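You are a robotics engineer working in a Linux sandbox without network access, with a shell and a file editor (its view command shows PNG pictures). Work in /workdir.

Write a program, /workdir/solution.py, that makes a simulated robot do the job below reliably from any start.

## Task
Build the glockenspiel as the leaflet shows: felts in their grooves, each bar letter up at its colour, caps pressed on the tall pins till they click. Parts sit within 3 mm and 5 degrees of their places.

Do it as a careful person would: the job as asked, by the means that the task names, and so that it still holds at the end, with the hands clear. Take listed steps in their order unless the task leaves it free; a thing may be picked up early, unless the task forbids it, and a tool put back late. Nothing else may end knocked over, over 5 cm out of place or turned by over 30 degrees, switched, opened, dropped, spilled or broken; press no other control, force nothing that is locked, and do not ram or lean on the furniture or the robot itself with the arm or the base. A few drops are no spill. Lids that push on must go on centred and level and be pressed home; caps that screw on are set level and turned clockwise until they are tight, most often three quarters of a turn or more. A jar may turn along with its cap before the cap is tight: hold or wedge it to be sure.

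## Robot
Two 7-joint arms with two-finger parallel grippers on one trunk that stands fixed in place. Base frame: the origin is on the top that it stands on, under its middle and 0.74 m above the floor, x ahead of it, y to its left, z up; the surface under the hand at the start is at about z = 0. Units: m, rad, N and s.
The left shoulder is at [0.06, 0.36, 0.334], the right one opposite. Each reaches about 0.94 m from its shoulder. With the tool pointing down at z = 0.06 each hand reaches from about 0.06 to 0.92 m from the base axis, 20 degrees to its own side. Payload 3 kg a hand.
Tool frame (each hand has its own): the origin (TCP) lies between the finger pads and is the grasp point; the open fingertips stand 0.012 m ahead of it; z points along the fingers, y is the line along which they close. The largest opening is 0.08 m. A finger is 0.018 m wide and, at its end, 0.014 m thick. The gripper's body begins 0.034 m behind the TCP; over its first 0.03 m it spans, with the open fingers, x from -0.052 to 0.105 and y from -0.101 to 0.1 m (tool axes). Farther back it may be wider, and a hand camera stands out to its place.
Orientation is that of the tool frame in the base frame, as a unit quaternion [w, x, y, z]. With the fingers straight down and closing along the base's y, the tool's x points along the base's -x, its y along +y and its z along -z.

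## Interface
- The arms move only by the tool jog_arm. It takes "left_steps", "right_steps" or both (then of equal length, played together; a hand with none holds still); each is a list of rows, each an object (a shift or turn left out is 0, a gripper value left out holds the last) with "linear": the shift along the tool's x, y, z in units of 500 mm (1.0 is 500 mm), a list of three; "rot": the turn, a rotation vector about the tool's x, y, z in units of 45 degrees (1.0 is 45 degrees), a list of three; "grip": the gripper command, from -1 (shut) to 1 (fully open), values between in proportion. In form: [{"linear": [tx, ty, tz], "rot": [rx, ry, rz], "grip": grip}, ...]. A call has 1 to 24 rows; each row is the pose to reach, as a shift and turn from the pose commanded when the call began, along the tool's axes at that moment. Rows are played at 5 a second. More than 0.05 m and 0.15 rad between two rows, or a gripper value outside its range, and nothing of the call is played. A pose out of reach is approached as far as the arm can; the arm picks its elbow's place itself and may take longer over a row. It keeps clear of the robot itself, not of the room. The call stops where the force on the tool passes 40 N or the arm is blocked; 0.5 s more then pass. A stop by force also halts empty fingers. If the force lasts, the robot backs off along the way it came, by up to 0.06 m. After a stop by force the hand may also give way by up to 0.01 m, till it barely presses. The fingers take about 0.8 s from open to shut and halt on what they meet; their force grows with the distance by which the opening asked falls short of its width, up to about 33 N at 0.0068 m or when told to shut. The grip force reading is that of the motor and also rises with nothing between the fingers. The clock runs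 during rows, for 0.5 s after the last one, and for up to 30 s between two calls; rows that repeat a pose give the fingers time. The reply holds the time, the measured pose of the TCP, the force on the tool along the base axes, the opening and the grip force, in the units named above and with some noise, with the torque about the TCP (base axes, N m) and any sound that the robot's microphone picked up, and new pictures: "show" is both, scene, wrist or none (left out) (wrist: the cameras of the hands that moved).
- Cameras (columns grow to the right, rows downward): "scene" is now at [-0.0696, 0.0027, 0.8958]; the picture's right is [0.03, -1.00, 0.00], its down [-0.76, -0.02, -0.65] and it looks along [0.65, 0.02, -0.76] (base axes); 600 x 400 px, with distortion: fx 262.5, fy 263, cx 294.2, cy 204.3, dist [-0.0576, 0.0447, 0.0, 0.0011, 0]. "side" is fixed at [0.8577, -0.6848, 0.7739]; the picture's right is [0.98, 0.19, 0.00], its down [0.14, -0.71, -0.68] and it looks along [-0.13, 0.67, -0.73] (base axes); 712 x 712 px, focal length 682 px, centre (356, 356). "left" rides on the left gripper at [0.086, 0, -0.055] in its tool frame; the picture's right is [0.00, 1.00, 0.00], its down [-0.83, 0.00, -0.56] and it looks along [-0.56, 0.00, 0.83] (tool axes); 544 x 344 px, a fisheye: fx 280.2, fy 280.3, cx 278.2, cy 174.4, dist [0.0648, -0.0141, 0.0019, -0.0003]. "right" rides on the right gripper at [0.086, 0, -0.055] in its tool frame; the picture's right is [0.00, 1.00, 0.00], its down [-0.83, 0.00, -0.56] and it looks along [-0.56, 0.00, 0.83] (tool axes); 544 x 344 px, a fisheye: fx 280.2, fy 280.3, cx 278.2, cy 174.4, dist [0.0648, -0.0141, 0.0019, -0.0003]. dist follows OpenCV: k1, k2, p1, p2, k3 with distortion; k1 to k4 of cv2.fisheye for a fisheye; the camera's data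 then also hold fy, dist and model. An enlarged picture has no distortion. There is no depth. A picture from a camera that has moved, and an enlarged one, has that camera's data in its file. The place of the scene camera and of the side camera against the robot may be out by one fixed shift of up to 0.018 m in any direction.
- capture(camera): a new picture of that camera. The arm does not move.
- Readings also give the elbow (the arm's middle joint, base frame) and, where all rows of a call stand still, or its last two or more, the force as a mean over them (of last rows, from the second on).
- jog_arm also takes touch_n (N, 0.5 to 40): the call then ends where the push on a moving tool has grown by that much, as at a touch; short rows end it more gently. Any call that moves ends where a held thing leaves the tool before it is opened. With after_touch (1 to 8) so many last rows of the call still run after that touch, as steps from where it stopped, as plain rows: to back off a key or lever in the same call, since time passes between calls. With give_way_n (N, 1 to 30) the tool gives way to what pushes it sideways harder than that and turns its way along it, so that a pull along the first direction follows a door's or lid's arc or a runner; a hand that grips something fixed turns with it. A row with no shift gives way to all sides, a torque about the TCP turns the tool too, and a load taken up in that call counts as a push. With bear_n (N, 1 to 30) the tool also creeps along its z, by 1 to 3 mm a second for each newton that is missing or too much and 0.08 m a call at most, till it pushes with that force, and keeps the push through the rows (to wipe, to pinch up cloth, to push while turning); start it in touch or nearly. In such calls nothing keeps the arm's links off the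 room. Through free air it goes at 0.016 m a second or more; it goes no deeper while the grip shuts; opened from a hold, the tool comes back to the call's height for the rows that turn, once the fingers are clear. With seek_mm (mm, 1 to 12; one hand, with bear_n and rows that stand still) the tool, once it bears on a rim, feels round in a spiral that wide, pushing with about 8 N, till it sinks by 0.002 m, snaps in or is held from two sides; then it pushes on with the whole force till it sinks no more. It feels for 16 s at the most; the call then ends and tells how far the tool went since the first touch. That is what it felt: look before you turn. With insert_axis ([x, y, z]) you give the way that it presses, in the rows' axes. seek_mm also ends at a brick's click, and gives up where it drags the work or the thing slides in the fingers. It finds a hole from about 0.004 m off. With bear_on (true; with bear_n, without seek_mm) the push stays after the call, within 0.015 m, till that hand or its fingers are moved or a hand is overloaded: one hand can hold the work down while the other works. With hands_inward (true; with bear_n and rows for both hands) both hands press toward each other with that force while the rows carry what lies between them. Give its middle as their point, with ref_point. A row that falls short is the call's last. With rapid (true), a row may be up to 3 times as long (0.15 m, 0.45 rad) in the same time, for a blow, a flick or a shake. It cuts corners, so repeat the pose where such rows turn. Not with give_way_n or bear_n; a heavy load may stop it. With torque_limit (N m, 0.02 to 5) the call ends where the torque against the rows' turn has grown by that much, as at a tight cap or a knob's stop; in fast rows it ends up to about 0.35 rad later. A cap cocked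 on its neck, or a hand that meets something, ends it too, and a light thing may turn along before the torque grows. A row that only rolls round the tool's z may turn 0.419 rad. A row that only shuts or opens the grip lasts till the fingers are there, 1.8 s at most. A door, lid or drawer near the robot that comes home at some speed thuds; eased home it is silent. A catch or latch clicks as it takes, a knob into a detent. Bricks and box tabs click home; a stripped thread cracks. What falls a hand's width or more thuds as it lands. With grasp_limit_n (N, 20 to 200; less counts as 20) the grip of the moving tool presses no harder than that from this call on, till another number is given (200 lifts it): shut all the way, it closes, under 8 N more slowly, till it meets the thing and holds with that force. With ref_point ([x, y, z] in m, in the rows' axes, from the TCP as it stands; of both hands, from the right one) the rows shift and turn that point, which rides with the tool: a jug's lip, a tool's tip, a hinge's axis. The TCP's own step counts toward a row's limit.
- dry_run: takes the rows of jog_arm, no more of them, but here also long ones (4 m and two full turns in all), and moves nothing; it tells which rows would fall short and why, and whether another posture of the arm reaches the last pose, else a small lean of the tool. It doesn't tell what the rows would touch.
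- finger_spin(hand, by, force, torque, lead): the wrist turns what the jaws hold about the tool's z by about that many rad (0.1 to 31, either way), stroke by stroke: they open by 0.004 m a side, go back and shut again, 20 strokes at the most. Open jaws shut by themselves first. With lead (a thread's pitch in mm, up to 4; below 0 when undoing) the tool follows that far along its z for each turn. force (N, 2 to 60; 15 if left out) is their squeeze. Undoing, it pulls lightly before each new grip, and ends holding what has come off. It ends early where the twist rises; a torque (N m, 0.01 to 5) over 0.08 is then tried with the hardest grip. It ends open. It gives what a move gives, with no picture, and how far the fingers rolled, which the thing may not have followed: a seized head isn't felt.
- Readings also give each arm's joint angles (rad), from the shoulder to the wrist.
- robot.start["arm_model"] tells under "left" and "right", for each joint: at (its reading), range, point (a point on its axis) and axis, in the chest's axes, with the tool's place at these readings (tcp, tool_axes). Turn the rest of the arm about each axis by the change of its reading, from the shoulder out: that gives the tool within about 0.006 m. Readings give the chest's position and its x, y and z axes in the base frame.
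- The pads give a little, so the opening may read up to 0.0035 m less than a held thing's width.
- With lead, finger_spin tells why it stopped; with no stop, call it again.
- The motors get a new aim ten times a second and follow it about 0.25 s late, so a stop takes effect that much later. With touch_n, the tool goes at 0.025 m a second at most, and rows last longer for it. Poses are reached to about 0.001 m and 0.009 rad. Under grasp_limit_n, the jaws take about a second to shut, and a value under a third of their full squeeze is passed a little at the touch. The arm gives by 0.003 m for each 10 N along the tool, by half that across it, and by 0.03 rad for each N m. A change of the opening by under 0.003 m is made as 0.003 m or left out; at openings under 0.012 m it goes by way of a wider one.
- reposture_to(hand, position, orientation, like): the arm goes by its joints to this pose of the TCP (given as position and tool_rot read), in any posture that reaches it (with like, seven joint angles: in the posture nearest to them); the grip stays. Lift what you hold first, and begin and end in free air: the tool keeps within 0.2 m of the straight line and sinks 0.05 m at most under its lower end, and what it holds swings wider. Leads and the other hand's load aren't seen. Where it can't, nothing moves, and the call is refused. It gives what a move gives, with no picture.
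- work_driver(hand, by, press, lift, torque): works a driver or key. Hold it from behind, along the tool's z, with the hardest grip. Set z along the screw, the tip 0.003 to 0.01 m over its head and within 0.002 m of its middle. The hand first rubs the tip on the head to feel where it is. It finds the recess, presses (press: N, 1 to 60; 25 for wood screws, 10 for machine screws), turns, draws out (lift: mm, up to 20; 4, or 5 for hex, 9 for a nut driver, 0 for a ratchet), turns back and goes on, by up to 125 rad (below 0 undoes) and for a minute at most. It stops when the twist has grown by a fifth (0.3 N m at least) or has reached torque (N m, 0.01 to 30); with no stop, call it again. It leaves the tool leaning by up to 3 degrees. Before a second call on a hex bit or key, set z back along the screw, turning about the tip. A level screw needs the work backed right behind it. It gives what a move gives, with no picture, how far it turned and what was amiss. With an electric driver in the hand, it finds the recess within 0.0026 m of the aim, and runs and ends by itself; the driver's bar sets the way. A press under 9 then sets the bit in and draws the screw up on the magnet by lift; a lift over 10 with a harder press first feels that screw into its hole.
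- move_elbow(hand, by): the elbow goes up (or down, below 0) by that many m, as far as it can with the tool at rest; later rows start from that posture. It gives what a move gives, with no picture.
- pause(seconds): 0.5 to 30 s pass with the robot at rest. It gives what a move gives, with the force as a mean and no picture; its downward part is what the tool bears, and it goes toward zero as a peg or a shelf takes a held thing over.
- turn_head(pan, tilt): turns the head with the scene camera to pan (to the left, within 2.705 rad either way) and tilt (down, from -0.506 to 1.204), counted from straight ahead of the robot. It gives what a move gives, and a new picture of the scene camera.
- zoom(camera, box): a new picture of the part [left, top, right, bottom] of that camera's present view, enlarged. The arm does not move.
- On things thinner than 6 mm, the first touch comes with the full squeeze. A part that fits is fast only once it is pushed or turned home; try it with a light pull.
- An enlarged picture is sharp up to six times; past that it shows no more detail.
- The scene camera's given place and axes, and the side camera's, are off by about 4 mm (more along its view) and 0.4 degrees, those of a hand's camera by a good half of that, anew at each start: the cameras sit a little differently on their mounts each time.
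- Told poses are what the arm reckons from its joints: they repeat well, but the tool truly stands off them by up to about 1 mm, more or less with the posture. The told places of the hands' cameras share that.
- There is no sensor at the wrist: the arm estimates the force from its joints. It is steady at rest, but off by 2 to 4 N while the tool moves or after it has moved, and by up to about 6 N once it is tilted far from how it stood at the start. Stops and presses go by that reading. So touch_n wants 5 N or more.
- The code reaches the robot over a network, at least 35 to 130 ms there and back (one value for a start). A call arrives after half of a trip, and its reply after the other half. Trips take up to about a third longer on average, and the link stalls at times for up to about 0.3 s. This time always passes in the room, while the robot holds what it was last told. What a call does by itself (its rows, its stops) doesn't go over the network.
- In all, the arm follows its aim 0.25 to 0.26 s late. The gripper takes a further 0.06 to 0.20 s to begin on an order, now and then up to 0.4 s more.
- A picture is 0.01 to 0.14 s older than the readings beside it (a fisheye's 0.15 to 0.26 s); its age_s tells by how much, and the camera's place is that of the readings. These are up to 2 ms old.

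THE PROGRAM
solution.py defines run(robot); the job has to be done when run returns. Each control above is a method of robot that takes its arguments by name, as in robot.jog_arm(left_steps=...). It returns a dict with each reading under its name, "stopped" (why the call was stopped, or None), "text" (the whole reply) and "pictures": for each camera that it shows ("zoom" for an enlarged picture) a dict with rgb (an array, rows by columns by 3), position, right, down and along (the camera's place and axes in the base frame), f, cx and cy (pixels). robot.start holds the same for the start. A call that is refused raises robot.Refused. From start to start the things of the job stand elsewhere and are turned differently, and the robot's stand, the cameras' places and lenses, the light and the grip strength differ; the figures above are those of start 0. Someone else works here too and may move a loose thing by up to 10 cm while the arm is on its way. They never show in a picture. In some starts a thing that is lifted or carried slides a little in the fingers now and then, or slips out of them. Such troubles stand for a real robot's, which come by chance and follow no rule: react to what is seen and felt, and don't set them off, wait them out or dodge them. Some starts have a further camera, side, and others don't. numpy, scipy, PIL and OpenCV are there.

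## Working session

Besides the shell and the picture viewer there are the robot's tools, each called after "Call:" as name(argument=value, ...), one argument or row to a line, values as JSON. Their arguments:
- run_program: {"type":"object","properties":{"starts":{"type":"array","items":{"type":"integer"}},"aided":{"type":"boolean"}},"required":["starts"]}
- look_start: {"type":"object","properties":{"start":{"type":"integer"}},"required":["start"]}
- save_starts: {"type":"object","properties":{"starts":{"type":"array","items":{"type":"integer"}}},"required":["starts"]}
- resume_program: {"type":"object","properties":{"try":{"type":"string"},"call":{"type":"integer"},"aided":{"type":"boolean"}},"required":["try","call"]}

Start 0 reads:
time_s: 0.0
left_position: [0.5407, 0.2844, 0.272]
left_tool_rot: [0.002, 0.0, 1.0, 0.0]
left_ft_force: [0.0, 0.0, 0.0]
left_wrist_torque: [0.0, 0.0, 0.0]
left_width: 0.08
left_grasp_force: 0.0
left_joint angles: [0.091, -0.108, 0.065, 2.361, 0.009, 0.885, 0.15]
left_elbow: [0.1071, 0.3499, 0.657]
right_position: [0.5151, -0.277, 0.3541]
right_tool_rot: [0.001, -0.001, 1.0, 0.001]
right_ft_force: [0.0, 0.0, 0.0]
right_wrist_torque: [0.0, 0.0, 0.0]
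right_width: 0.08
right_grasp_force: 0.1
right_joint angles: [0.084, -0.274, 0.091, 2.311, 0.028, 1.101, 0.157]
right_elbow: [0.0531, -0.353, 0.6598]
chest position: [0.0, -0.0, 0.3339]
chest axes: [[1.0, 0.0, 0.0], [0.0, 1.0, 0.0], [0.0, 0.0, 1.0]]
head pan, tilt: [0.03, 0.857]
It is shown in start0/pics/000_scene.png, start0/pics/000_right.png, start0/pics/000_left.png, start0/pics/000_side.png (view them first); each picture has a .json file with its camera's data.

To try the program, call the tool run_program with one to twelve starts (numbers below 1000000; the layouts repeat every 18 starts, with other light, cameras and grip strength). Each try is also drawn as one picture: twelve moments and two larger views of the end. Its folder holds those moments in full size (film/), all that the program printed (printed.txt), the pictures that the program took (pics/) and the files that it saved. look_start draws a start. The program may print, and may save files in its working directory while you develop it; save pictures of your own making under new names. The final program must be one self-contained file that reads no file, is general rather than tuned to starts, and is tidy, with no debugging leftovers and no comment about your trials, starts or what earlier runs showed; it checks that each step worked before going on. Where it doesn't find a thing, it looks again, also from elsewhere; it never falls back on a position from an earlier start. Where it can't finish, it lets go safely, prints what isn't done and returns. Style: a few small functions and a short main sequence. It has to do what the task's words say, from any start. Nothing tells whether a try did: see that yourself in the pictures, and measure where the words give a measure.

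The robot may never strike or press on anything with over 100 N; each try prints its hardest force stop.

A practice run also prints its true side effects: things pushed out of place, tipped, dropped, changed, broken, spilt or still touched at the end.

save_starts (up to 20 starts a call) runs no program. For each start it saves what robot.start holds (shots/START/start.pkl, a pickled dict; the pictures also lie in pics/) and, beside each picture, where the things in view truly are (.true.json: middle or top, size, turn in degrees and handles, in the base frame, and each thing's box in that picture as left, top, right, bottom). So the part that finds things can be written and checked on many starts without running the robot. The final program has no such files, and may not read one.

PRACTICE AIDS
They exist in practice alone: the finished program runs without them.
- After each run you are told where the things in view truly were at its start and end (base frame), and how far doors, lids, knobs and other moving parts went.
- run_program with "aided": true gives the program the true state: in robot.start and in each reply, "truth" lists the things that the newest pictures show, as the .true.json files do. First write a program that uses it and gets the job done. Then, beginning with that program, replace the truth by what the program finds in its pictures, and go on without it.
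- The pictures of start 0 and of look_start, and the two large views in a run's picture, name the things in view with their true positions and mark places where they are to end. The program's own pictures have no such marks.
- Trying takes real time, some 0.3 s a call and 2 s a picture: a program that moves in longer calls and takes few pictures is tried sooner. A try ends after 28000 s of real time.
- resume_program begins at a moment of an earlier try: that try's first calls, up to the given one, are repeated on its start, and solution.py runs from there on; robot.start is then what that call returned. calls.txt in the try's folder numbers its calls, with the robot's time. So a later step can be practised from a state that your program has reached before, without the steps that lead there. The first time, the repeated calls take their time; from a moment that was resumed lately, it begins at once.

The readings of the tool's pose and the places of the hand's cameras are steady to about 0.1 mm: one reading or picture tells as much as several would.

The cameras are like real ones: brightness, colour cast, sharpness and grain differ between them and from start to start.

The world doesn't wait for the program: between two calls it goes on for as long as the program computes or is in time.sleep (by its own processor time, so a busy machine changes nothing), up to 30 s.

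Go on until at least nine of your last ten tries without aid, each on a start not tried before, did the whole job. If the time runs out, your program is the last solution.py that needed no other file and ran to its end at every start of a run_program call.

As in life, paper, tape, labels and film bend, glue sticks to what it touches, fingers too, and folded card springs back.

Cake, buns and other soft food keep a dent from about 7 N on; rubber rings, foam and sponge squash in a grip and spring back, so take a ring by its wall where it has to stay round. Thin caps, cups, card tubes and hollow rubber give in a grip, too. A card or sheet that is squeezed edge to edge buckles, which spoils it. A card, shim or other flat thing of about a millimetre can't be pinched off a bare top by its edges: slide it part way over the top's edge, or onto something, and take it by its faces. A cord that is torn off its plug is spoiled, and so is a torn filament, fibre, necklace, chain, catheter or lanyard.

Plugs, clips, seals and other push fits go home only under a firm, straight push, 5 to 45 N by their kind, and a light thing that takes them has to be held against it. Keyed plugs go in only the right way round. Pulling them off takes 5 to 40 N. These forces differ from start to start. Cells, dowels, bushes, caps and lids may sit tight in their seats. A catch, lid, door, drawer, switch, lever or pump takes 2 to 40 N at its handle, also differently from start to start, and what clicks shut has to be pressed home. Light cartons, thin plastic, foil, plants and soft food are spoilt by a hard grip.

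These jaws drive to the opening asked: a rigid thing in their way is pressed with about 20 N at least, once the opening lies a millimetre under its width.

```bash
cd /workdir; ls -laR . | head -50; cat start0/pics/*.json; nproc; free -g; python3 -c "import cv2, scipy, numpy; print(cv2.__version__, scipy.__version__, numpy.__version__)"
```

```text
.:
total 16
drwxr-xr-x  4 agent agent 4096 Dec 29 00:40 .
drwxr-xr-x 22 root  root  4096 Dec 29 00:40 ..
drwxr-xr-x  2 agent agent 4096 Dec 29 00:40 pics
drwxr-xr-x  3 agent agent 4096 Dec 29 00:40 start0

./pics:
total 8
drwxr-xr-x 2 agent agent 4096 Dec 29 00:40 .
drwxr-xr-x 4 agent agent 4096 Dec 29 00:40 ..

./start0:
total 12
drwxr-xr-x 3 agent agent 4096 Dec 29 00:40 .
drwxr-xr-x 4 agent agent 4096 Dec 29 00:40 ..
drwxr-xr-x 2 agent agent 4096 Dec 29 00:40 pics

./start0/pics:
total 1724
drwxr-xr-x 2 agent agent   4096 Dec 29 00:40 .
drwxr-xr-x 3 agent agent   4096 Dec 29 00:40 ..
-rw-r--r-- 1 agent agent    273 Jan  1  1970 000_left.json
-rw-r--r-- 1 agent agent 281749 Jan  1  1970 000_left.png
-rw-r--r-- 1 agent agent    270 Jan  1  1970 000_right.json
-rw-r--r-- 1 agent agent 270051 Jan  1  1970 000_right.png
-rw-r--r-- 1 agent agent    274 Jan  1  1970 000_scene.json
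-rw-r--r-- 1 agent agent 346797 Jan  1  1970 000_scene.png
-rw-r--r-- 1 agent agent    197 Jan  1  1970 000_side.json
-rw-r--r-- 1 agent agent 837736 Jan  1  1970 000_side.png
{"position": [0.4541, 0.2831, 0.3263], "right": [-0.0002, 1.0, -0.0008], "down": [0.8254, 0.0006, 0.5644], "along": [0.5644, -0.0005, -0.8254], "f": 280.2, "cx": 278.2, "cy": 174.4, "fy": 280.3, "dist": [0.0648, -0.0141, 0.0019, -0.0003], "model": "fisheye", "age_s": 0.19}{"position": [0.4301, -0.2767, 0.4088], "right": [-0.0016, 1.0, 0.0006], "down": [0.8265, 0.001, 0.563], "along": [0.563, 0.0014, -0.8265], "f": 280.2, "cx": 278.2, "cy": 174.4, "fy": 280.3, "dist": [0.0648, -0.0141, 0.0019, -0.0003], "model": "fisheye", "age_s": 0.197}{"position": [-0.0696, 0.0027, 0.8958], "right": [0.0288, -0.9996, 0.0], "down": [-0.7555, -0.0218, -0.6548], "along": [0.6545, 0.0189, -0.7558], "f": 262.5, "cx": 294.2, "cy": 204.3, "fy": 263.0, "dist": [-0.0576, 0.0447, 0.0, 0.0011, 0], "model": "radial", "age_s": 0.041}{"position": [0.8577, -0.6848, 0.7739], "right": [0.9808, 0.1949, 0.0], "down": [0.1421, -0.7148, -0.6848], "along": [-0.1335, 0.6716, -0.7287], "f": 681.8, "cx": 356.0, "cy": 356.0, "age_s": 0.08}2
               total        used        free      shared  buff/cache   available
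Mem:               3           0           3           0           0           3
Swap:              0           0           0
4.12.0 1.16.1 2.3.5
```

View /workdir/start0/pics/000_scene.png

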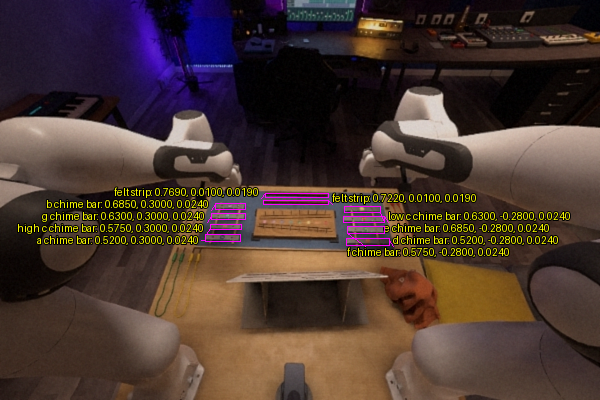

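View /workdir/start0/pics/000_side.png

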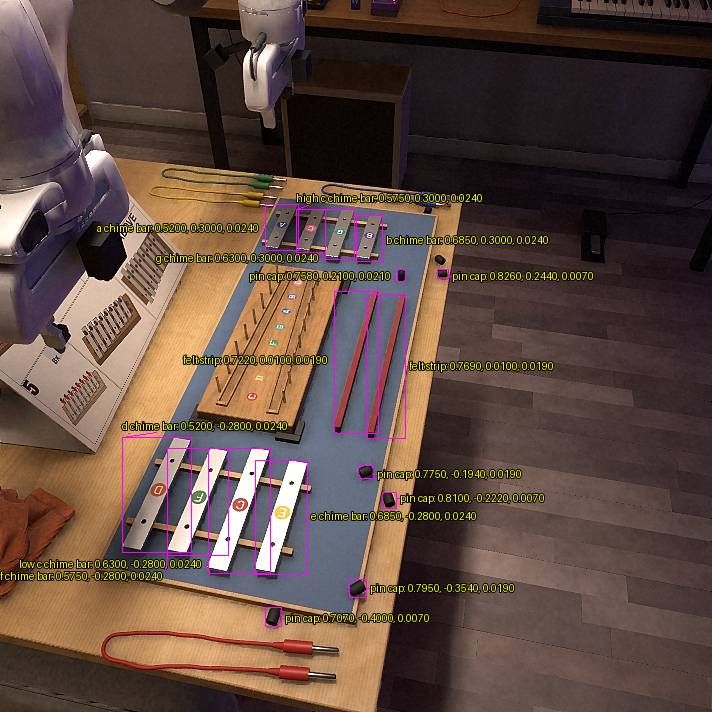

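View /workdir/start0/pics/000_left.png

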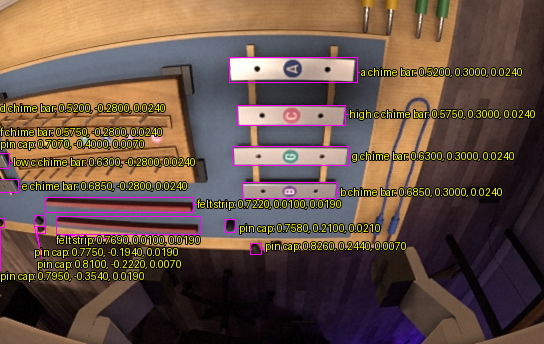

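View /workdir/start0/pics/000_right.png

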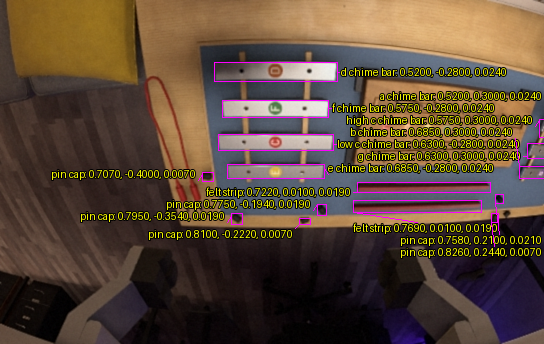

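Call:
save_starts(
  starts=[0,1,2,3,4,5,6,7,8,9,10,11,12,13,14,15,16,17],
)

```text
shots/0: start.pkl, pics/000_scene.true.json, pics/000_right.true.json, pics/000_left.true.json, pics/000_side.true.json
shots/1: start.pkl, pics/000_scene.true.json, pics/000_right.true.json, pics/000_left.true.json, pics/000_side.true.json
shots/2: start.pkl, pics/000_scene.true.json, pics/000_right.true.json, pics/000_left.true.json, pics/000_side.true.json
shots/3: start.pkl, pics/000_scene.true.json, pics/000_right.true.json, pics/000_left.true.json, pics/000_side.true.json
shots/4: start.pkl, pics/000_scene.true.json, pics/000_right.true.json, pics/000_left.true.json, pics/000_side.true.json
shots/5: start.pkl, pics/000_scene.true.json, pics/000_right.true.json, pics/000_left.true.json, pics/000_side.true.json
shots/6: start.pkl, pics/000_scene.true.json, pics/000_right.true.json, pics/000_left.true.json, pics/000_side.true.json
shots/7: start.pkl, pics/000_scene.true.json, pics/000_right.true.json, pics/000_left.true.json, pics/000_side.true.json
shots/8: start.pkl, pics/000_scene.true.json, pics/000_right.true.json, pics/000_left.true.json, pics/000_side.true.json
shots/9: start.pkl, pics/000_scene.true.json, pics/000_right.true.json, pics/000_left.true.json, pics/000_side.true.json
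shots/10: start.pkl, pics/000_scene.true.json, pics/000_right.true.json, pics/000_left.true.json, pics/000_side.true.json
shots/11: start.pkl, pics/000_scene.true.json, pics/000_right.true.json, pics/000_left.true.json, pics/000_side.true.json
shots/12: start.pkl, pics/000_scene.true.json, pics/000_right.true.json, pics/000_left.true.json, pics/000_side.true.json
shots/13: start.pkl, pics/000_scene.true.json, pics/000_right.true.json, pics/000_left.true.json, pics/000_side.true.json
shots/14: start.pkl, pics/000_scene.true.json, pics/000_right.true.json, pics/000_left.true.json, pics/000_side.true.json
shots/15: start.pkl, pics/000_scene.true.json, pics/000_right.true.json, pics/000_left.true.json, pics/000_side.true.json
shots/16: start.pkl, pics/000_scene.true.json, pics/000_right.true.json, pics/000_left.true.json, pics/000_side.true.json
shots/17: start.pkl, pics/000_scene.true.json, pics/000_right.true.json, pics/000_left.true.json, pics/000_side.true.json
```

Call:
look_start(
  start=1,
)

```text
time_s: 0.0
left_position: [0.5854, 0.2104, 0.3091]
left_tool_rot: [0.0, 0.002, 1.0, 0.0]
left_ft_force: [0.0, 0.0, 0.0]
left_wrist_torque: [0.0, 0.0, 0.0]
left_width: 0.0801
left_grasp_force: 0.0
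left_joint angles: [0.192, 0.019, 0.086, 2.107, -0.002, 1.016, 0.276]
left_elbow: [0.1451, 0.3359, 0.6479]
right_position: [0.6153, -0.327, 0.2572]
right_tool_rot: [0.0, 0.0, 1.0, 0.0]
right_ft_force: [0.0, 0.0, 0.0]
right_wrist_torque: [0.0, 0.0, 0.0]
right_width: 0.0801
right_grasp_force: 0.0
right_joint angles: [0.077, 0.11, -0.017, 2.133, 0.002, 0.899, 0.058]
right_elbow: [0.177, -0.3522, 0.639]
chest position: [0.0, -0.0001, 0.334]
chest axes: [[1.0, 0.0, 0.0], [0.0, 1.0, 0.0], [0.0, 0.0, 1.0]]
head pan, tilt: [-0.33, 0.681]
pictures: runs/002_start1/pics/000_scene.png, runs/002_start1/pics/000_right.png, runs/002_start1/pics/000_left.png, runs/002_start1/pics/000_side.png
```

```bash
cd /workdir; ls shots/0 shots/0/pics; cat shots/0/pics/000_side.true.json; echo; python3 -c "
import pickle
s=pickle.load(open('shots/0/start.pkl','rb'))
for k,v in s.items():
    if k=='pictures':
        for c,p in v.items(): print(c,{a:(b if a!='rgb' else b.shape) for a,b in p.items()})
    else: print(k,':',v)
"
```

```text
shots/0:
pics
start.pkl

shots/0/pics:
000_left.json
000_left.png
000_left.true.json
000_right.json
000_right.png
000_right.true.json
000_scene.json
000_scene.png
000_scene.true.json
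000_side.json
000_side.png
000_side.true.json
{"time_s": 0.0, "things": [{"name": "felt strip", "centre": [0.722, 0.01, 0.019], "size": [0.29, 0.01, 0.014], "yaw": 90.0, "tilt": 0, "foot_top_z": [0.012, 0.026], "box": [334, 291, 378, 433]}, {"name": "felt strip", "centre": [0.769, 0.01, 0.019], "size": [0.29, 0.01, 0.014], "yaw": 90.0, "tilt": 0, "foot_top_z": [0.012, 0.026], "box": [367, 294, 405, 438]}, {"name": "low c chime bar", "centre": [0.63, -0.28, 0.024], "size": [0.024, 0.175, 0.006], "yaw": -180.0, "tilt": 0, "foot_top_z": [0.021, 0.027], "box": [208, 448, 270, 573]}, {"name": "d chime bar", "centre": [0.52, -0.28, 0.024], "size": [0.024, 0.165, 0.006], "yaw": -180.0, "tilt": 0, "foot_top_z": [0.021, 0.027], "box": [122, 437, 191, 552]}, {"name": "e chime bar", "centre": [0.685, -0.28, 0.024], "size": [0.024, 0.156, 0.006], "yaw": 180.0, "tilt": 0, "foot_top_z": [0.021, 0.027], "box": [255, 460, 307, 574]}, {"name": "f chime bar", "centre": [0.575, -0.28, 0.024], "size": [0.024, 0.151, 0.006], "yaw": -180.0, "tilt": 0, "foot_top_z": [0.021, 0.027], "box": [167, 448, 228, 555]}, {"name": "g chime bar", "centre": [0.63, 0.3, 0.024], "size": [0.024, 0.143, 0.006], "yaw": -180.0, "tilt": 0, "foot_top_z": [0.021, 0.027], "box": [325, 209, 354, 259]}, {"name": "a chime bar", "centre": [0.52, 0.3, 0.024], "size": [0.024, 0.135, 0.006], "yaw": -180.0, "tilt": 0, "foot_top_z": [0.021, 0.027], "box": [265, 204, 298, 250]}, {"name": "b chime bar", "centre": [0.685, 0.3, 0.024], "size": [0.024, 0.127, 0.006], "yaw": -180.0, "tilt": 0, "foot_top_z": [0.021, 0.027], "box": [356, 215, 382, 261]}, {"name": "high c chime bar", "centre": [0.575, 0.3, 0.024], "size": [0.024, 0.124, 0.006], "yaw": -180.0, "tilt": 0, "foot_top_z": [0.021, 0.027], "box": [296, 209, 325, 252]}, {"name":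 "pin cap", "centre": [0.775, -0.194, 0.019], "size": [0.014, 0.014, 0.017], "yaw": 129.0, "tilt": 88, "foot_top_z": [0.009, 0.029], "box": [358, 465, 373, 478]}, {"name": "pin cap", "centre": [0.81, -0.222, 0.007], "size": [0.014, 0.014, 0.017], "yaw": 117.0, "tilt": 90, "foot_top_z": [0.0, 0.014], "box": [382, 492, 396, 508]}, {"name": "pin cap", "centre": [0.795, -0.354, 0.019], "size": [0.014, 0.014, 0.017], "yaw": 130.0, "tilt": 88, "foot_top_z": [0.009, 0.029], "box": [349, 579, 366, 597]}, {"name": "pin cap", "centre": [0.707, -0.4, 0.007], "size": [0.014, 0.014, 0.017], "yaw": -4.0, "tilt": 88, "foot_top_z": [-0.003, 0.017], "box": [265, 607, 281, 626]}, {"name": "pin cap", "centre": [0.758, 0.21, 0.021], "size": [0.014, 0.014, 0.017], "yaw": -90.0, "tilt": 0, "foot_top_z": [0.012, 0.029], "box": [397, 269, 405, 281]}, {"name": "pin cap", "centre": [0.826, 0.244, 0.007], "size": [0.014, 0.014, 0.017], "yaw": 110.0, "tilt": 90, "foot_top_z": [-0.001, 0.015], "box": [437, 269, 448, 278]}]}
stopped : None
text : time_s: 0.0
left_position: [0.5407, 0.2844, 0.272]
left_tool_rot: [0.002, 0.0, 1.0, 0.0]
left_ft_force: [0.0, 0.0, 0.0]
left_wrist_torque: [0.0, 0.0, 0.0]
left_width: 0.08
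left_grasp_force: 0.0
left_joint angles: [0.091, -0.108, 0.065, 2.361, 0.009, 0.885, 0.15]
left_elbow: [0.1071, 0.3499, 0.657]
right_position: [0.5151, -0.277, 0.3541]
right_tool_rot: [0.001, -0.001, 1.0, 0.001]
right_ft_force: [0.0, 0.0, 0.0]
right_wrist_torque: [0.0, 0.0, 0.0]
right_width: 0.08
right_grasp_force: 0.1
right_joint angles: [0.084, -0.274, 0.091, 2.311, 0.028, 1.101, 0.157]
right_elbow: [0.0531, -0.353, 0.6598]
chest position: [0.0, -0.0, 0.3339]
chest axes: [[1.0, 0.0, 0.0], [0.0, 1.0, 0.0], [0.0, 0.0, 1.0]]
head pan, tilt: [0.03, 0.857]
time_s : 0.0
left_position : [0.5407, 0.2844, 0.272]
left_tool_rot : [0.002, 0.0, 1.0, 0.0]
left_ft_force : [0.0, 0.0, 0.0]
left_wrist_torque : [0.0, 0.0, 0.0]
left_width : 0.08
left_grasp_force : 0.0
left_joint angles : [0.091, -0.108, 0.065, 2.361, 0.009, 0.885, 0.15]
left_elbow : [0.1071, 0.3499, 0.657]
right_position : [0.5151, -0.277, 0.3541]
right_tool_rot : [0.001, -0.001, 1.0, 0.001]
right_ft_force : [0.0, 0.0, 0.0]
right_wrist_torque : [0.0, 0.0, 0.0]
right_width : 0.08
right_grasp_force : 0.1
right_joint angles : [0.084, -0.274, 0.091, 2.311, 0.028, 1.101, 0.157]
right_elbow : [0.0531, -0.353, 0.6598]
chest position : [0.0, -0.0, 0.3339]
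chest axes : [[1.0, 0.0, 0.0], [0.0, 1.0, 0.0], [0.0, 0.0, 1.0]]
head pan, tilt : [0.03, 0.857]
scene {'position': array([-0.0696,  0.0027,  0.8958]), 'right': array([ 0.0288, -0.9996,  0.    ]), 'down': array([-0.7555, -0.0218, -0.6548]), 'along': array([ 0.6545,  0.0189, -0.7558]), 'f': 262.5, 'cx': 294.2, 'cy': 204.3, 'fy': 263.0, 'dist': array([-0.0576,  0.0447,  0.    ,  0.0011,  0.    ]), 'model': 'radial', 'age_s': 0.041, 'rgb': (400, 600, 3)}
right {'position': array([ 0.4301, -0.2767,  0.4088]), 'right': array([-1.6e-03,  1.0e+00,  6.0e-04]), 'down': array([0.8265, 0.001 , 0.563 ]), 'along': array([ 0.563 ,  0.0014, -0.8265]), 'f': 280.2, 'cx': 278.2, 'cy': 174.4, 'fy': 280.3, 'dist': array([ 0.0648, -0.0141,  0.0019, -0.0003]), 'model': 'fisheye', 'age_s': 0.197, 'rgb': (344, 544, 3)}
left {'position': array([0.4541, 0.2831, 0.3263]), 'right': array([-2.e-04,  1.e+00, -8.e-04]), 'down': array([8.254e-01, 6.000e-04, 5.644e-01]), 'along': array([ 5.644e-01, -5.000e-04, -8.254e-01]), 'f': 280.2, 'cx': 278.2, 'cy': 174.4, 'fy': 280.3, 'dist': array([ 0.0648, -0.0141,  0.0019, -0.0003]), 'model': 'fisheye', 'age_s': 0.19, 'rgb': (344, 544, 3)}
side {'position': array([ 0.8577, -0.6848,  0.7739]), 'right': array([0.9808, 0.1949, 0.    ]), 'down': array([ 0.1421, -0.7148, -0.6848]), 'along': array([-0.1335,  0.6716, -0.7287]), 'f': 681.8, 'cx': 356.0, 'cy': 356.0, 'age_s': 0.08, 'rgb': (712, 712, 3)}
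arm_model : {'left': {'at': [0.09128, -0.10769, 0.0644, 2.36091, 0.00908, 0.88506, 0.14957], 'range': [[-2.86234, 2.86234], [-1.72788, 1.72788], [-2.86234, 2.86234], [0.10472, 3.03687], [-2.86234, 2.86234], [-0.57596, 3.12414], [-3.64774, 2.07694]], 'point': [[0.06, 0.36, 0.0], [0.06, 0.36, 0.0], [0.0262, 0.3631, 0.3142], [0.1072, 0.3504, 0.3231], [0.4532, 0.2974, 0.1448], [0.4532, 0.2974, 0.1448], [0.5405, 0.2843, 0.0381]], 'axis': [[0.0, 0.0, -1.0], [0.0912, 0.9958, 0.0], [0.107, -0.0098, -0.9942], [0.1546, 0.9879, 0.0069], [-0.7673, 0.1157, 0.6308], [0.149, 0.9888, -0.0001], [-0.003, 0.0006, 1.0]], 'slides': [False, False, False, False, False, False, False], 'tcp': [0.5408, 0.2842, -0.0619], 'tool_axes': [[-1.0, 0.0, -0.003], [0.0, 1.0, -0.0006], [0.003, -0.0006, -1.0]]}, 'right': {'at': [0.0829, -0.27419, 0.09093, 2.31134, 0.02845, 1.102, 0.15621], 'range': [[-2.86234, 2.86234], [-1.72788, 1.72788], [-2.86234, 2.86234], [0.10472, 3.03687], [-2.86234, 2.86234], [-0.57596, 3.12414], [-3.64774, 2.07694]], 'point': [[0.06, -0.36, 0.0], [0.06, -0.36, 0.0], [-0.0253, -0.3671, 0.3042], [0.0529, -0.3531, 0.3265], [0.4278, -0.291, 0.2271], [0.4278, -0.291, 0.2271], [0.5149, -0.2771, 0.1203]], 'axis': [[0.0, 0.0, 1.0], [-0.0828, 0.9966, 0.0], [-0.2698, -0.0224, 0.9627], [-0.1696, 0.9852, -0.0246], [0.8817, 0.1405, -0.4505], [-0.157, 0.9876, 0.0008], [0.0014, 0.001, -1.0]], 'slides': [False, False, False, False, False, False, False], 'tcp': [0.515, -0.277, 0.0203], 'tool_axes': [[-1.0, -0.0014, -0.0014], [-0.0014, 1.0, 0.001], [0.0014, 0.001, -1.0]]}}
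```

View /workdir/runs/002_start1/pics/000_side.png

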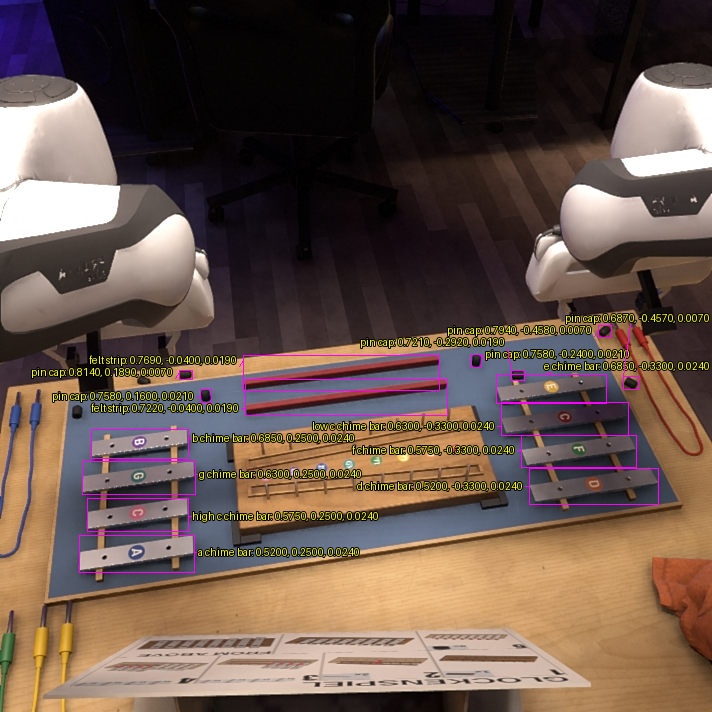

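```bash
cd /workdir; mkdir -p tmp; python3 -c "
import json,glob
for s in range(18):
    T={}
    for f in sorted(glob.glob(f'shots/{s}/pics/*.true.json')):
        for t in json.load(open(f))['things']:
            T[(t['name'],tuple(t['centre']))]=t
    print('start',s, json.load(open(f'shots/{s}/pics/000_side.json'))['position'])
    for k,t in sorted(T.items()):
        print('   ',t['name'],t['centre'],t['size'] if s<3 else '',t['yaw'],t['tilt'])
" | head -150
python3 -c "
from PIL import Image
W=Image.new('RGB',(712*3,712*2))
for i,s in enumerate(range(6)):
    W.paste(Image.open(f'shots/{s}/pics/000_side.png'),((i%3)*712,(i//3)*712))
W.save('tmp/m1.png')
"
```

```text
start 0 [0.8577, -0.6848, 0.7739]
    a chime bar [0.52, 0.3, 0.024] [0.024, 0.135, 0.006] -180.0 0
    b chime bar [0.685, 0.3, 0.024] [0.024, 0.127, 0.006] -180.0 0
    d chime bar [0.52, -0.28, 0.024] [0.024, 0.165, 0.006] -180.0 0
    e chime bar [0.685, -0.28, 0.024] [0.024, 0.156, 0.006] 180.0 0
    f chime bar [0.575, -0.28, 0.024] [0.024, 0.151, 0.006] -180.0 0
    felt strip [0.722, 0.01, 0.019] [0.29, 0.01, 0.014] 90.0 0
    felt strip [0.769, 0.01, 0.019] [0.29, 0.01, 0.014] 90.0 0
    g chime bar [0.63, 0.3, 0.024] [0.024, 0.143, 0.006] -180.0 0
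    high c chime bar [0.575, 0.3, 0.024] [0.024, 0.124, 0.006] -180.0 0
    low c chime bar [0.63, -0.28, 0.024] [0.024, 0.175, 0.006] -180.0 0
    pin cap [0.707, -0.4, 0.007] [0.014, 0.014, 0.017] -4.0 88
    pin cap [0.758, 0.21, 0.021] [0.014, 0.014, 0.017] -90.0 0
    pin cap [0.775, -0.194, 0.019] [0.014, 0.014, 0.017] 129.0 88
    pin cap [0.795, -0.354, 0.019] [0.014, 0.014, 0.017] 130.0 88
    pin cap [0.81, -0.222, 0.007] [0.014, 0.014, 0.017] 117.0 90
    pin cap [0.826, 0.244, 0.007] [0.014, 0.014, 0.017] 110.0 90
start 1 [0.0305, 0.06, 0.867]
    a chime bar [0.52, 0.25, 0.024] [0.024, 0.135, 0.006] -180.0 0
    b chime bar [0.685, 0.25, 0.024] [0.024, 0.127, 0.006] -180.0 0
    d chime bar [0.52, -0.33, 0.024] [0.024, 0.165, 0.006] -180.0 0
    e chime bar [0.685, -0.33, 0.024] [0.024, 0.156, 0.006] 180.0 0
    f chime bar [0.575, -0.33, 0.024] [0.024, 0.151, 0.006] -180.0 0
    felt strip [0.722, -0.04, 0.019] [0.29, 0.01, 0.014] 90.0 0
    felt strip [0.769, -0.04, 0.019] [0.29, 0.01, 0.014] 90.0 0
    g chime bar [0.63, 0.25, 0.024] [0.024, 0.143, 0.006] -180.0 0
    high c chime bar [0.575, 0.25, 0.024] [0.024, 0.124, 0.006] -180.0 0
    low c chime bar [0.63, -0.33, 0.024] [0.024, 0.175, 0.006] -180.0 0
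    pin cap [0.687, -0.457, 0.007] [0.014, 0.014, 0.017] 131.0 88
    pin cap [0.721, -0.292, 0.019] [0.014, 0.014, 0.017] 106.0 90
    pin cap [0.758, -0.24, 0.021] [0.014, 0.014, 0.017] -90.0 0
    pin cap [0.758, 0.16, 0.021] [0.014, 0.014, 0.017] -90.0 0
    pin cap [0.794, -0.458, 0.007] [0.014, 0.014, 0.017] -145.0 90
    pin cap [0.814, 0.189, 0.007] [0.014, 0.014, 0.017] -98.0 90
start 2 [1.2099, -0.8013, 1.0432]
    a chime bar [0.52, 0.3, 0.024] [0.024, 0.135, 0.006] 180.0 0
    b chime bar [0.685, 0.3, 0.024] [0.024, 0.127, 0.006] 180.0 0
    d chime bar [0.52, -0.28, 0.024] [0.024, 0.165, 0.006] 180.0 0
    e chime bar [0.685, -0.28, 0.024] [0.024, 0.156, 0.006] 180.0 0
    f chime bar [0.575, -0.28, 0.024] [0.024, 0.151, 0.006] 180.0 0
    felt strip [0.722, 0.01, 0.019] [0.29, 0.01, 0.014] 90.0 0
    felt strip [0.769, 0.01, 0.019] [0.29, 0.01, 0.014] 90.0 0
    g chime bar [0.63, 0.3, 0.024] [0.024, 0.143, 0.006] 180.0 0
    high c chime bar [0.575, 0.3, 0.024] [0.024, 0.124, 0.006] 180.0 0
    low c chime bar [0.63, -0.28, 0.024] [0.024, 0.175, 0.006] 180.0 0
    pin cap [0.705, -0.38, 0.019] [0.014, 0.014, 0.017] -113.0 90
    pin cap [0.751, -0.205, 0.019] [0.014, 0.014, 0.017] -141.0 90
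    pin cap [0.758, 0.26, 0.021] [0.014, 0.014, 0.017] -90.0 0
    pin cap [0.787, -0.258, 0.019] [0.014, 0.014, 0.017] 101.0 90
    pin cap [0.788, 0.228, 0.019] [0.014, 0.014, 0.017] -132.0 90
    pin cap [0.797, -0.324, 0.019] [0.014, 0.014, 0.017] 145.0 90
start 3 [1.4399, -0.7626, 0.8578]
    a chime bar [0.52, 0.3, 0.024]  180.0 0
    b chime bar [0.685, 0.3, 0.024]  180.0 0
    d chime bar [0.52, -0.28, 0.024]  180.0 0
    e chime bar [0.685, -0.28, 0.024]  180.0 0
    f chime bar [0.575, -0.28, 0.024]  180.0 0
    felt strip [0.722, 0.01, 0.019]  90.0 0
    felt strip [0.769, 0.01, 0.019]  90.0 0
    g chime bar [0.63, 0.3, 0.024]  180.0 0
    high c chime bar [0.575, 0.3, 0.024]  180.0 0
    low c chime bar [0.63, -0.28, 0.024]  180.0 0
    pin cap [0.73, -0.219, 0.019]  -29.0 90
    pin cap [0.758, -0.19, 0.021]  -90.0 0
    pin cap [0.786, -0.415, 0.007]  -14.0 90
    pin cap [0.787, -0.31, 0.019]  158.0 90
    pin cap [0.816, 0.236, 0.007]  -25.0 90
    pin cap [0.816, 0.284, 0.007]  40.0 88
start 4 [1.4582, -0.636, 0.8895]
    a chime bar [0.52, 0.3, 0.024]  -180.0 0
    b chime bar [0.685, 0.3, 0.024]  -180.0 0
    d chime bar [0.52, -0.28, 0.024]  -180.0 0
    e chime bar [0.685, -0.28, 0.024]  180.0 0
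    f chime bar [0.575, -0.28, 0.024]  -180.0 0
    felt strip [0.722, 0.01, 0.019]  90.0 0
    felt strip [0.769, 0.01, 0.019]  90.0 0
    g chime bar [0.63, 0.3, 0.024]  -180.0 0
    high c chime bar [0.575, 0.3, 0.024]  -180.0 0
    low c chime bar [0.63, -0.28, 0.024]  -180.0 0
    pin cap [0.735, -0.19, 0.019]  52.0 90
    pin cap [0.742, -0.293, 0.019]  75.0 90
    pin cap [0.758, 0.21, 0.021]  -90.0 0
    pin cap [0.775, -0.359, 0.019]  -89.0 90
    pin cap [0.8, -0.245, 0.019]  170.0 90
    pin cap [0.818, 0.242, 0.007]  33.0 88
start 5 [0.8496, -0.7442, 0.7123]
    a chime bar [0.52, 0.25, 0.024]  180.0 0
    b chime bar [0.685, 0.25, 0.024]  180.0 0
    d chime bar [0.52, -0.33, 0.024]  180.0 0
    e chime bar [0.685, -0.33, 0.024]  180.0 0
    f chime bar [0.575, -0.33, 0.024]  180.0 0
    felt strip [0.722, -0.04, 0.019]  90.0 0
    felt strip [0.778, -0.089, 0.019]  -98.0 0
    g chime bar [0.63, 0.25, 0.024]  180.0 0
    high c chime bar [0.575, 0.25, 0.024]  180.0 0
    low c chime bar [0.63, -0.33, 0.024]  180.0 0
    pin cap [0.741, -0.324, 0.019]  -176.0 90
    pin cap [0.742, -0.423, 0.019]  -84.0 90
    pin cap [0.758, -0.29, 0.021]  -90.0 0
    pin cap [0.767, 0.23, 0.019]  8.0 90
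    pin cap [0.813, 0.16, 0.007]  166.0 90
    pin cap [0.814, -0.272, 0.007]  144.0 90
start 6 [1.1535, 0.7596, 0.5664]
    a chime bar [0.52, 0.3, 0.024]  180.0 0
    b chime bar [0.685, 0.3, 0.024]  180.0 0
    d chime bar [0.52, -0.28, 0.024]  180.0 0
    e chime bar [0.685, -0.28, 0.024]  180.0 0
    f chime bar [0.575, -0.28, 0.024]  180.0 0
    felt strip [0.722, 0.01, 0.019]  90.0 0
    felt strip [0.769, 0.01, 0.019]  90.0 0
    g chime bar [0.63, 0.3, 0.024]  180.0 0
    high c chime bar [0.575, 0.3, 0.024]  180.0 0
    low c chime bar [0.63, -0.28, 0.024]  180.0 0
    pin cap [0.731, -0.258, 0.019]  34.0 90
    pin cap [0.743, -0.216, 0.019]  -173.0 90
    pin cap [0.786, -0.342, 0.019]  -79.0 90
    pin cap [0.786, 0.211, 0.019]  129.0 90
    pin cap [0.799, 0.246, 0.019]  160.0 90
    pin cap [0.816, -0.36, 0.007]  -111.0 90
start 7 [1.3444, 0.5437, 0.4564]
    a chime bar [0.52, 0.3, 0.024]  -180.0 0
    b chime bar [0.685, 0.3, 0.024]  -180.0 0
    d chime bar [0.52, -0.28, 0.024]  -180.0 0
    e chime bar [0.685, -0.28, 0.024]  180.0 0
    f chime bar [0.575, -0.28, 0.024]  -180.0 0
    felt strip [0.722, 0.01, 0.019]  90.0 0
    felt strip [0.769, 0.01, 0.019]  90.0 0
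    g chime bar [0.63, 0.3, 0.024]  -180.0 0
    high c chime bar [0.575, 0.3, 0.024]  -180.0 0
    low c chime bar [0.63, -0.28, 0.024]  -180.0 0
    pin cap [0.731, -0.292, 0.019]  177.0 90
    pin cap [0.734, -0.403, 0.007]  102.0 90
    pin cap [0.782, -0.255, 0.019]  -165.0 90
    pin cap [0.788, 0.23, 0.019]  36.0 90
    pin cap [0.79, 0.275, 0.019]  -26.0 90
    pin cap [0.796, -0.182, 0.019]  172.0 90
start 8 [0.9411, -0.3306, 1.3626]
    a chime bar [0.52, 0.3, 0.024]  180.0 0
    b chime bar [0.685, 0.3, 0.024]  180.0 0
    d chime bar [0.52, -0.28, 0.024]  180.0 0
    e chime bar [0.685, -0.28, 0.024]  180.0 0
    f chime bar [0.575, -0.28, 0.024]  180.0 0
    felt strip [0.722, 0.01, 0.019]  90.0 0
    felt strip [0.769, 0.01, 0.019]  90.0 0
    g chime bar [0.63, 0.3, 0.024]  180.0 0
    high c chime bar [0.575, 0.3, 0.024]  180.0 0
    low c chime bar [0.63, -0.28, 0.024]  180.0 0
    pin cap [0.724, -0.407, 0.007]  -137.0 88
    pin cap [0.725, -0.319, 0.019]  -126.0 90
    pin cap [0.758, -0.19, 0.021]  -90.0 0Exception ignored on flushing sys.stdout:
BrokenPipeError: [Errno 32] Broken pipe
```

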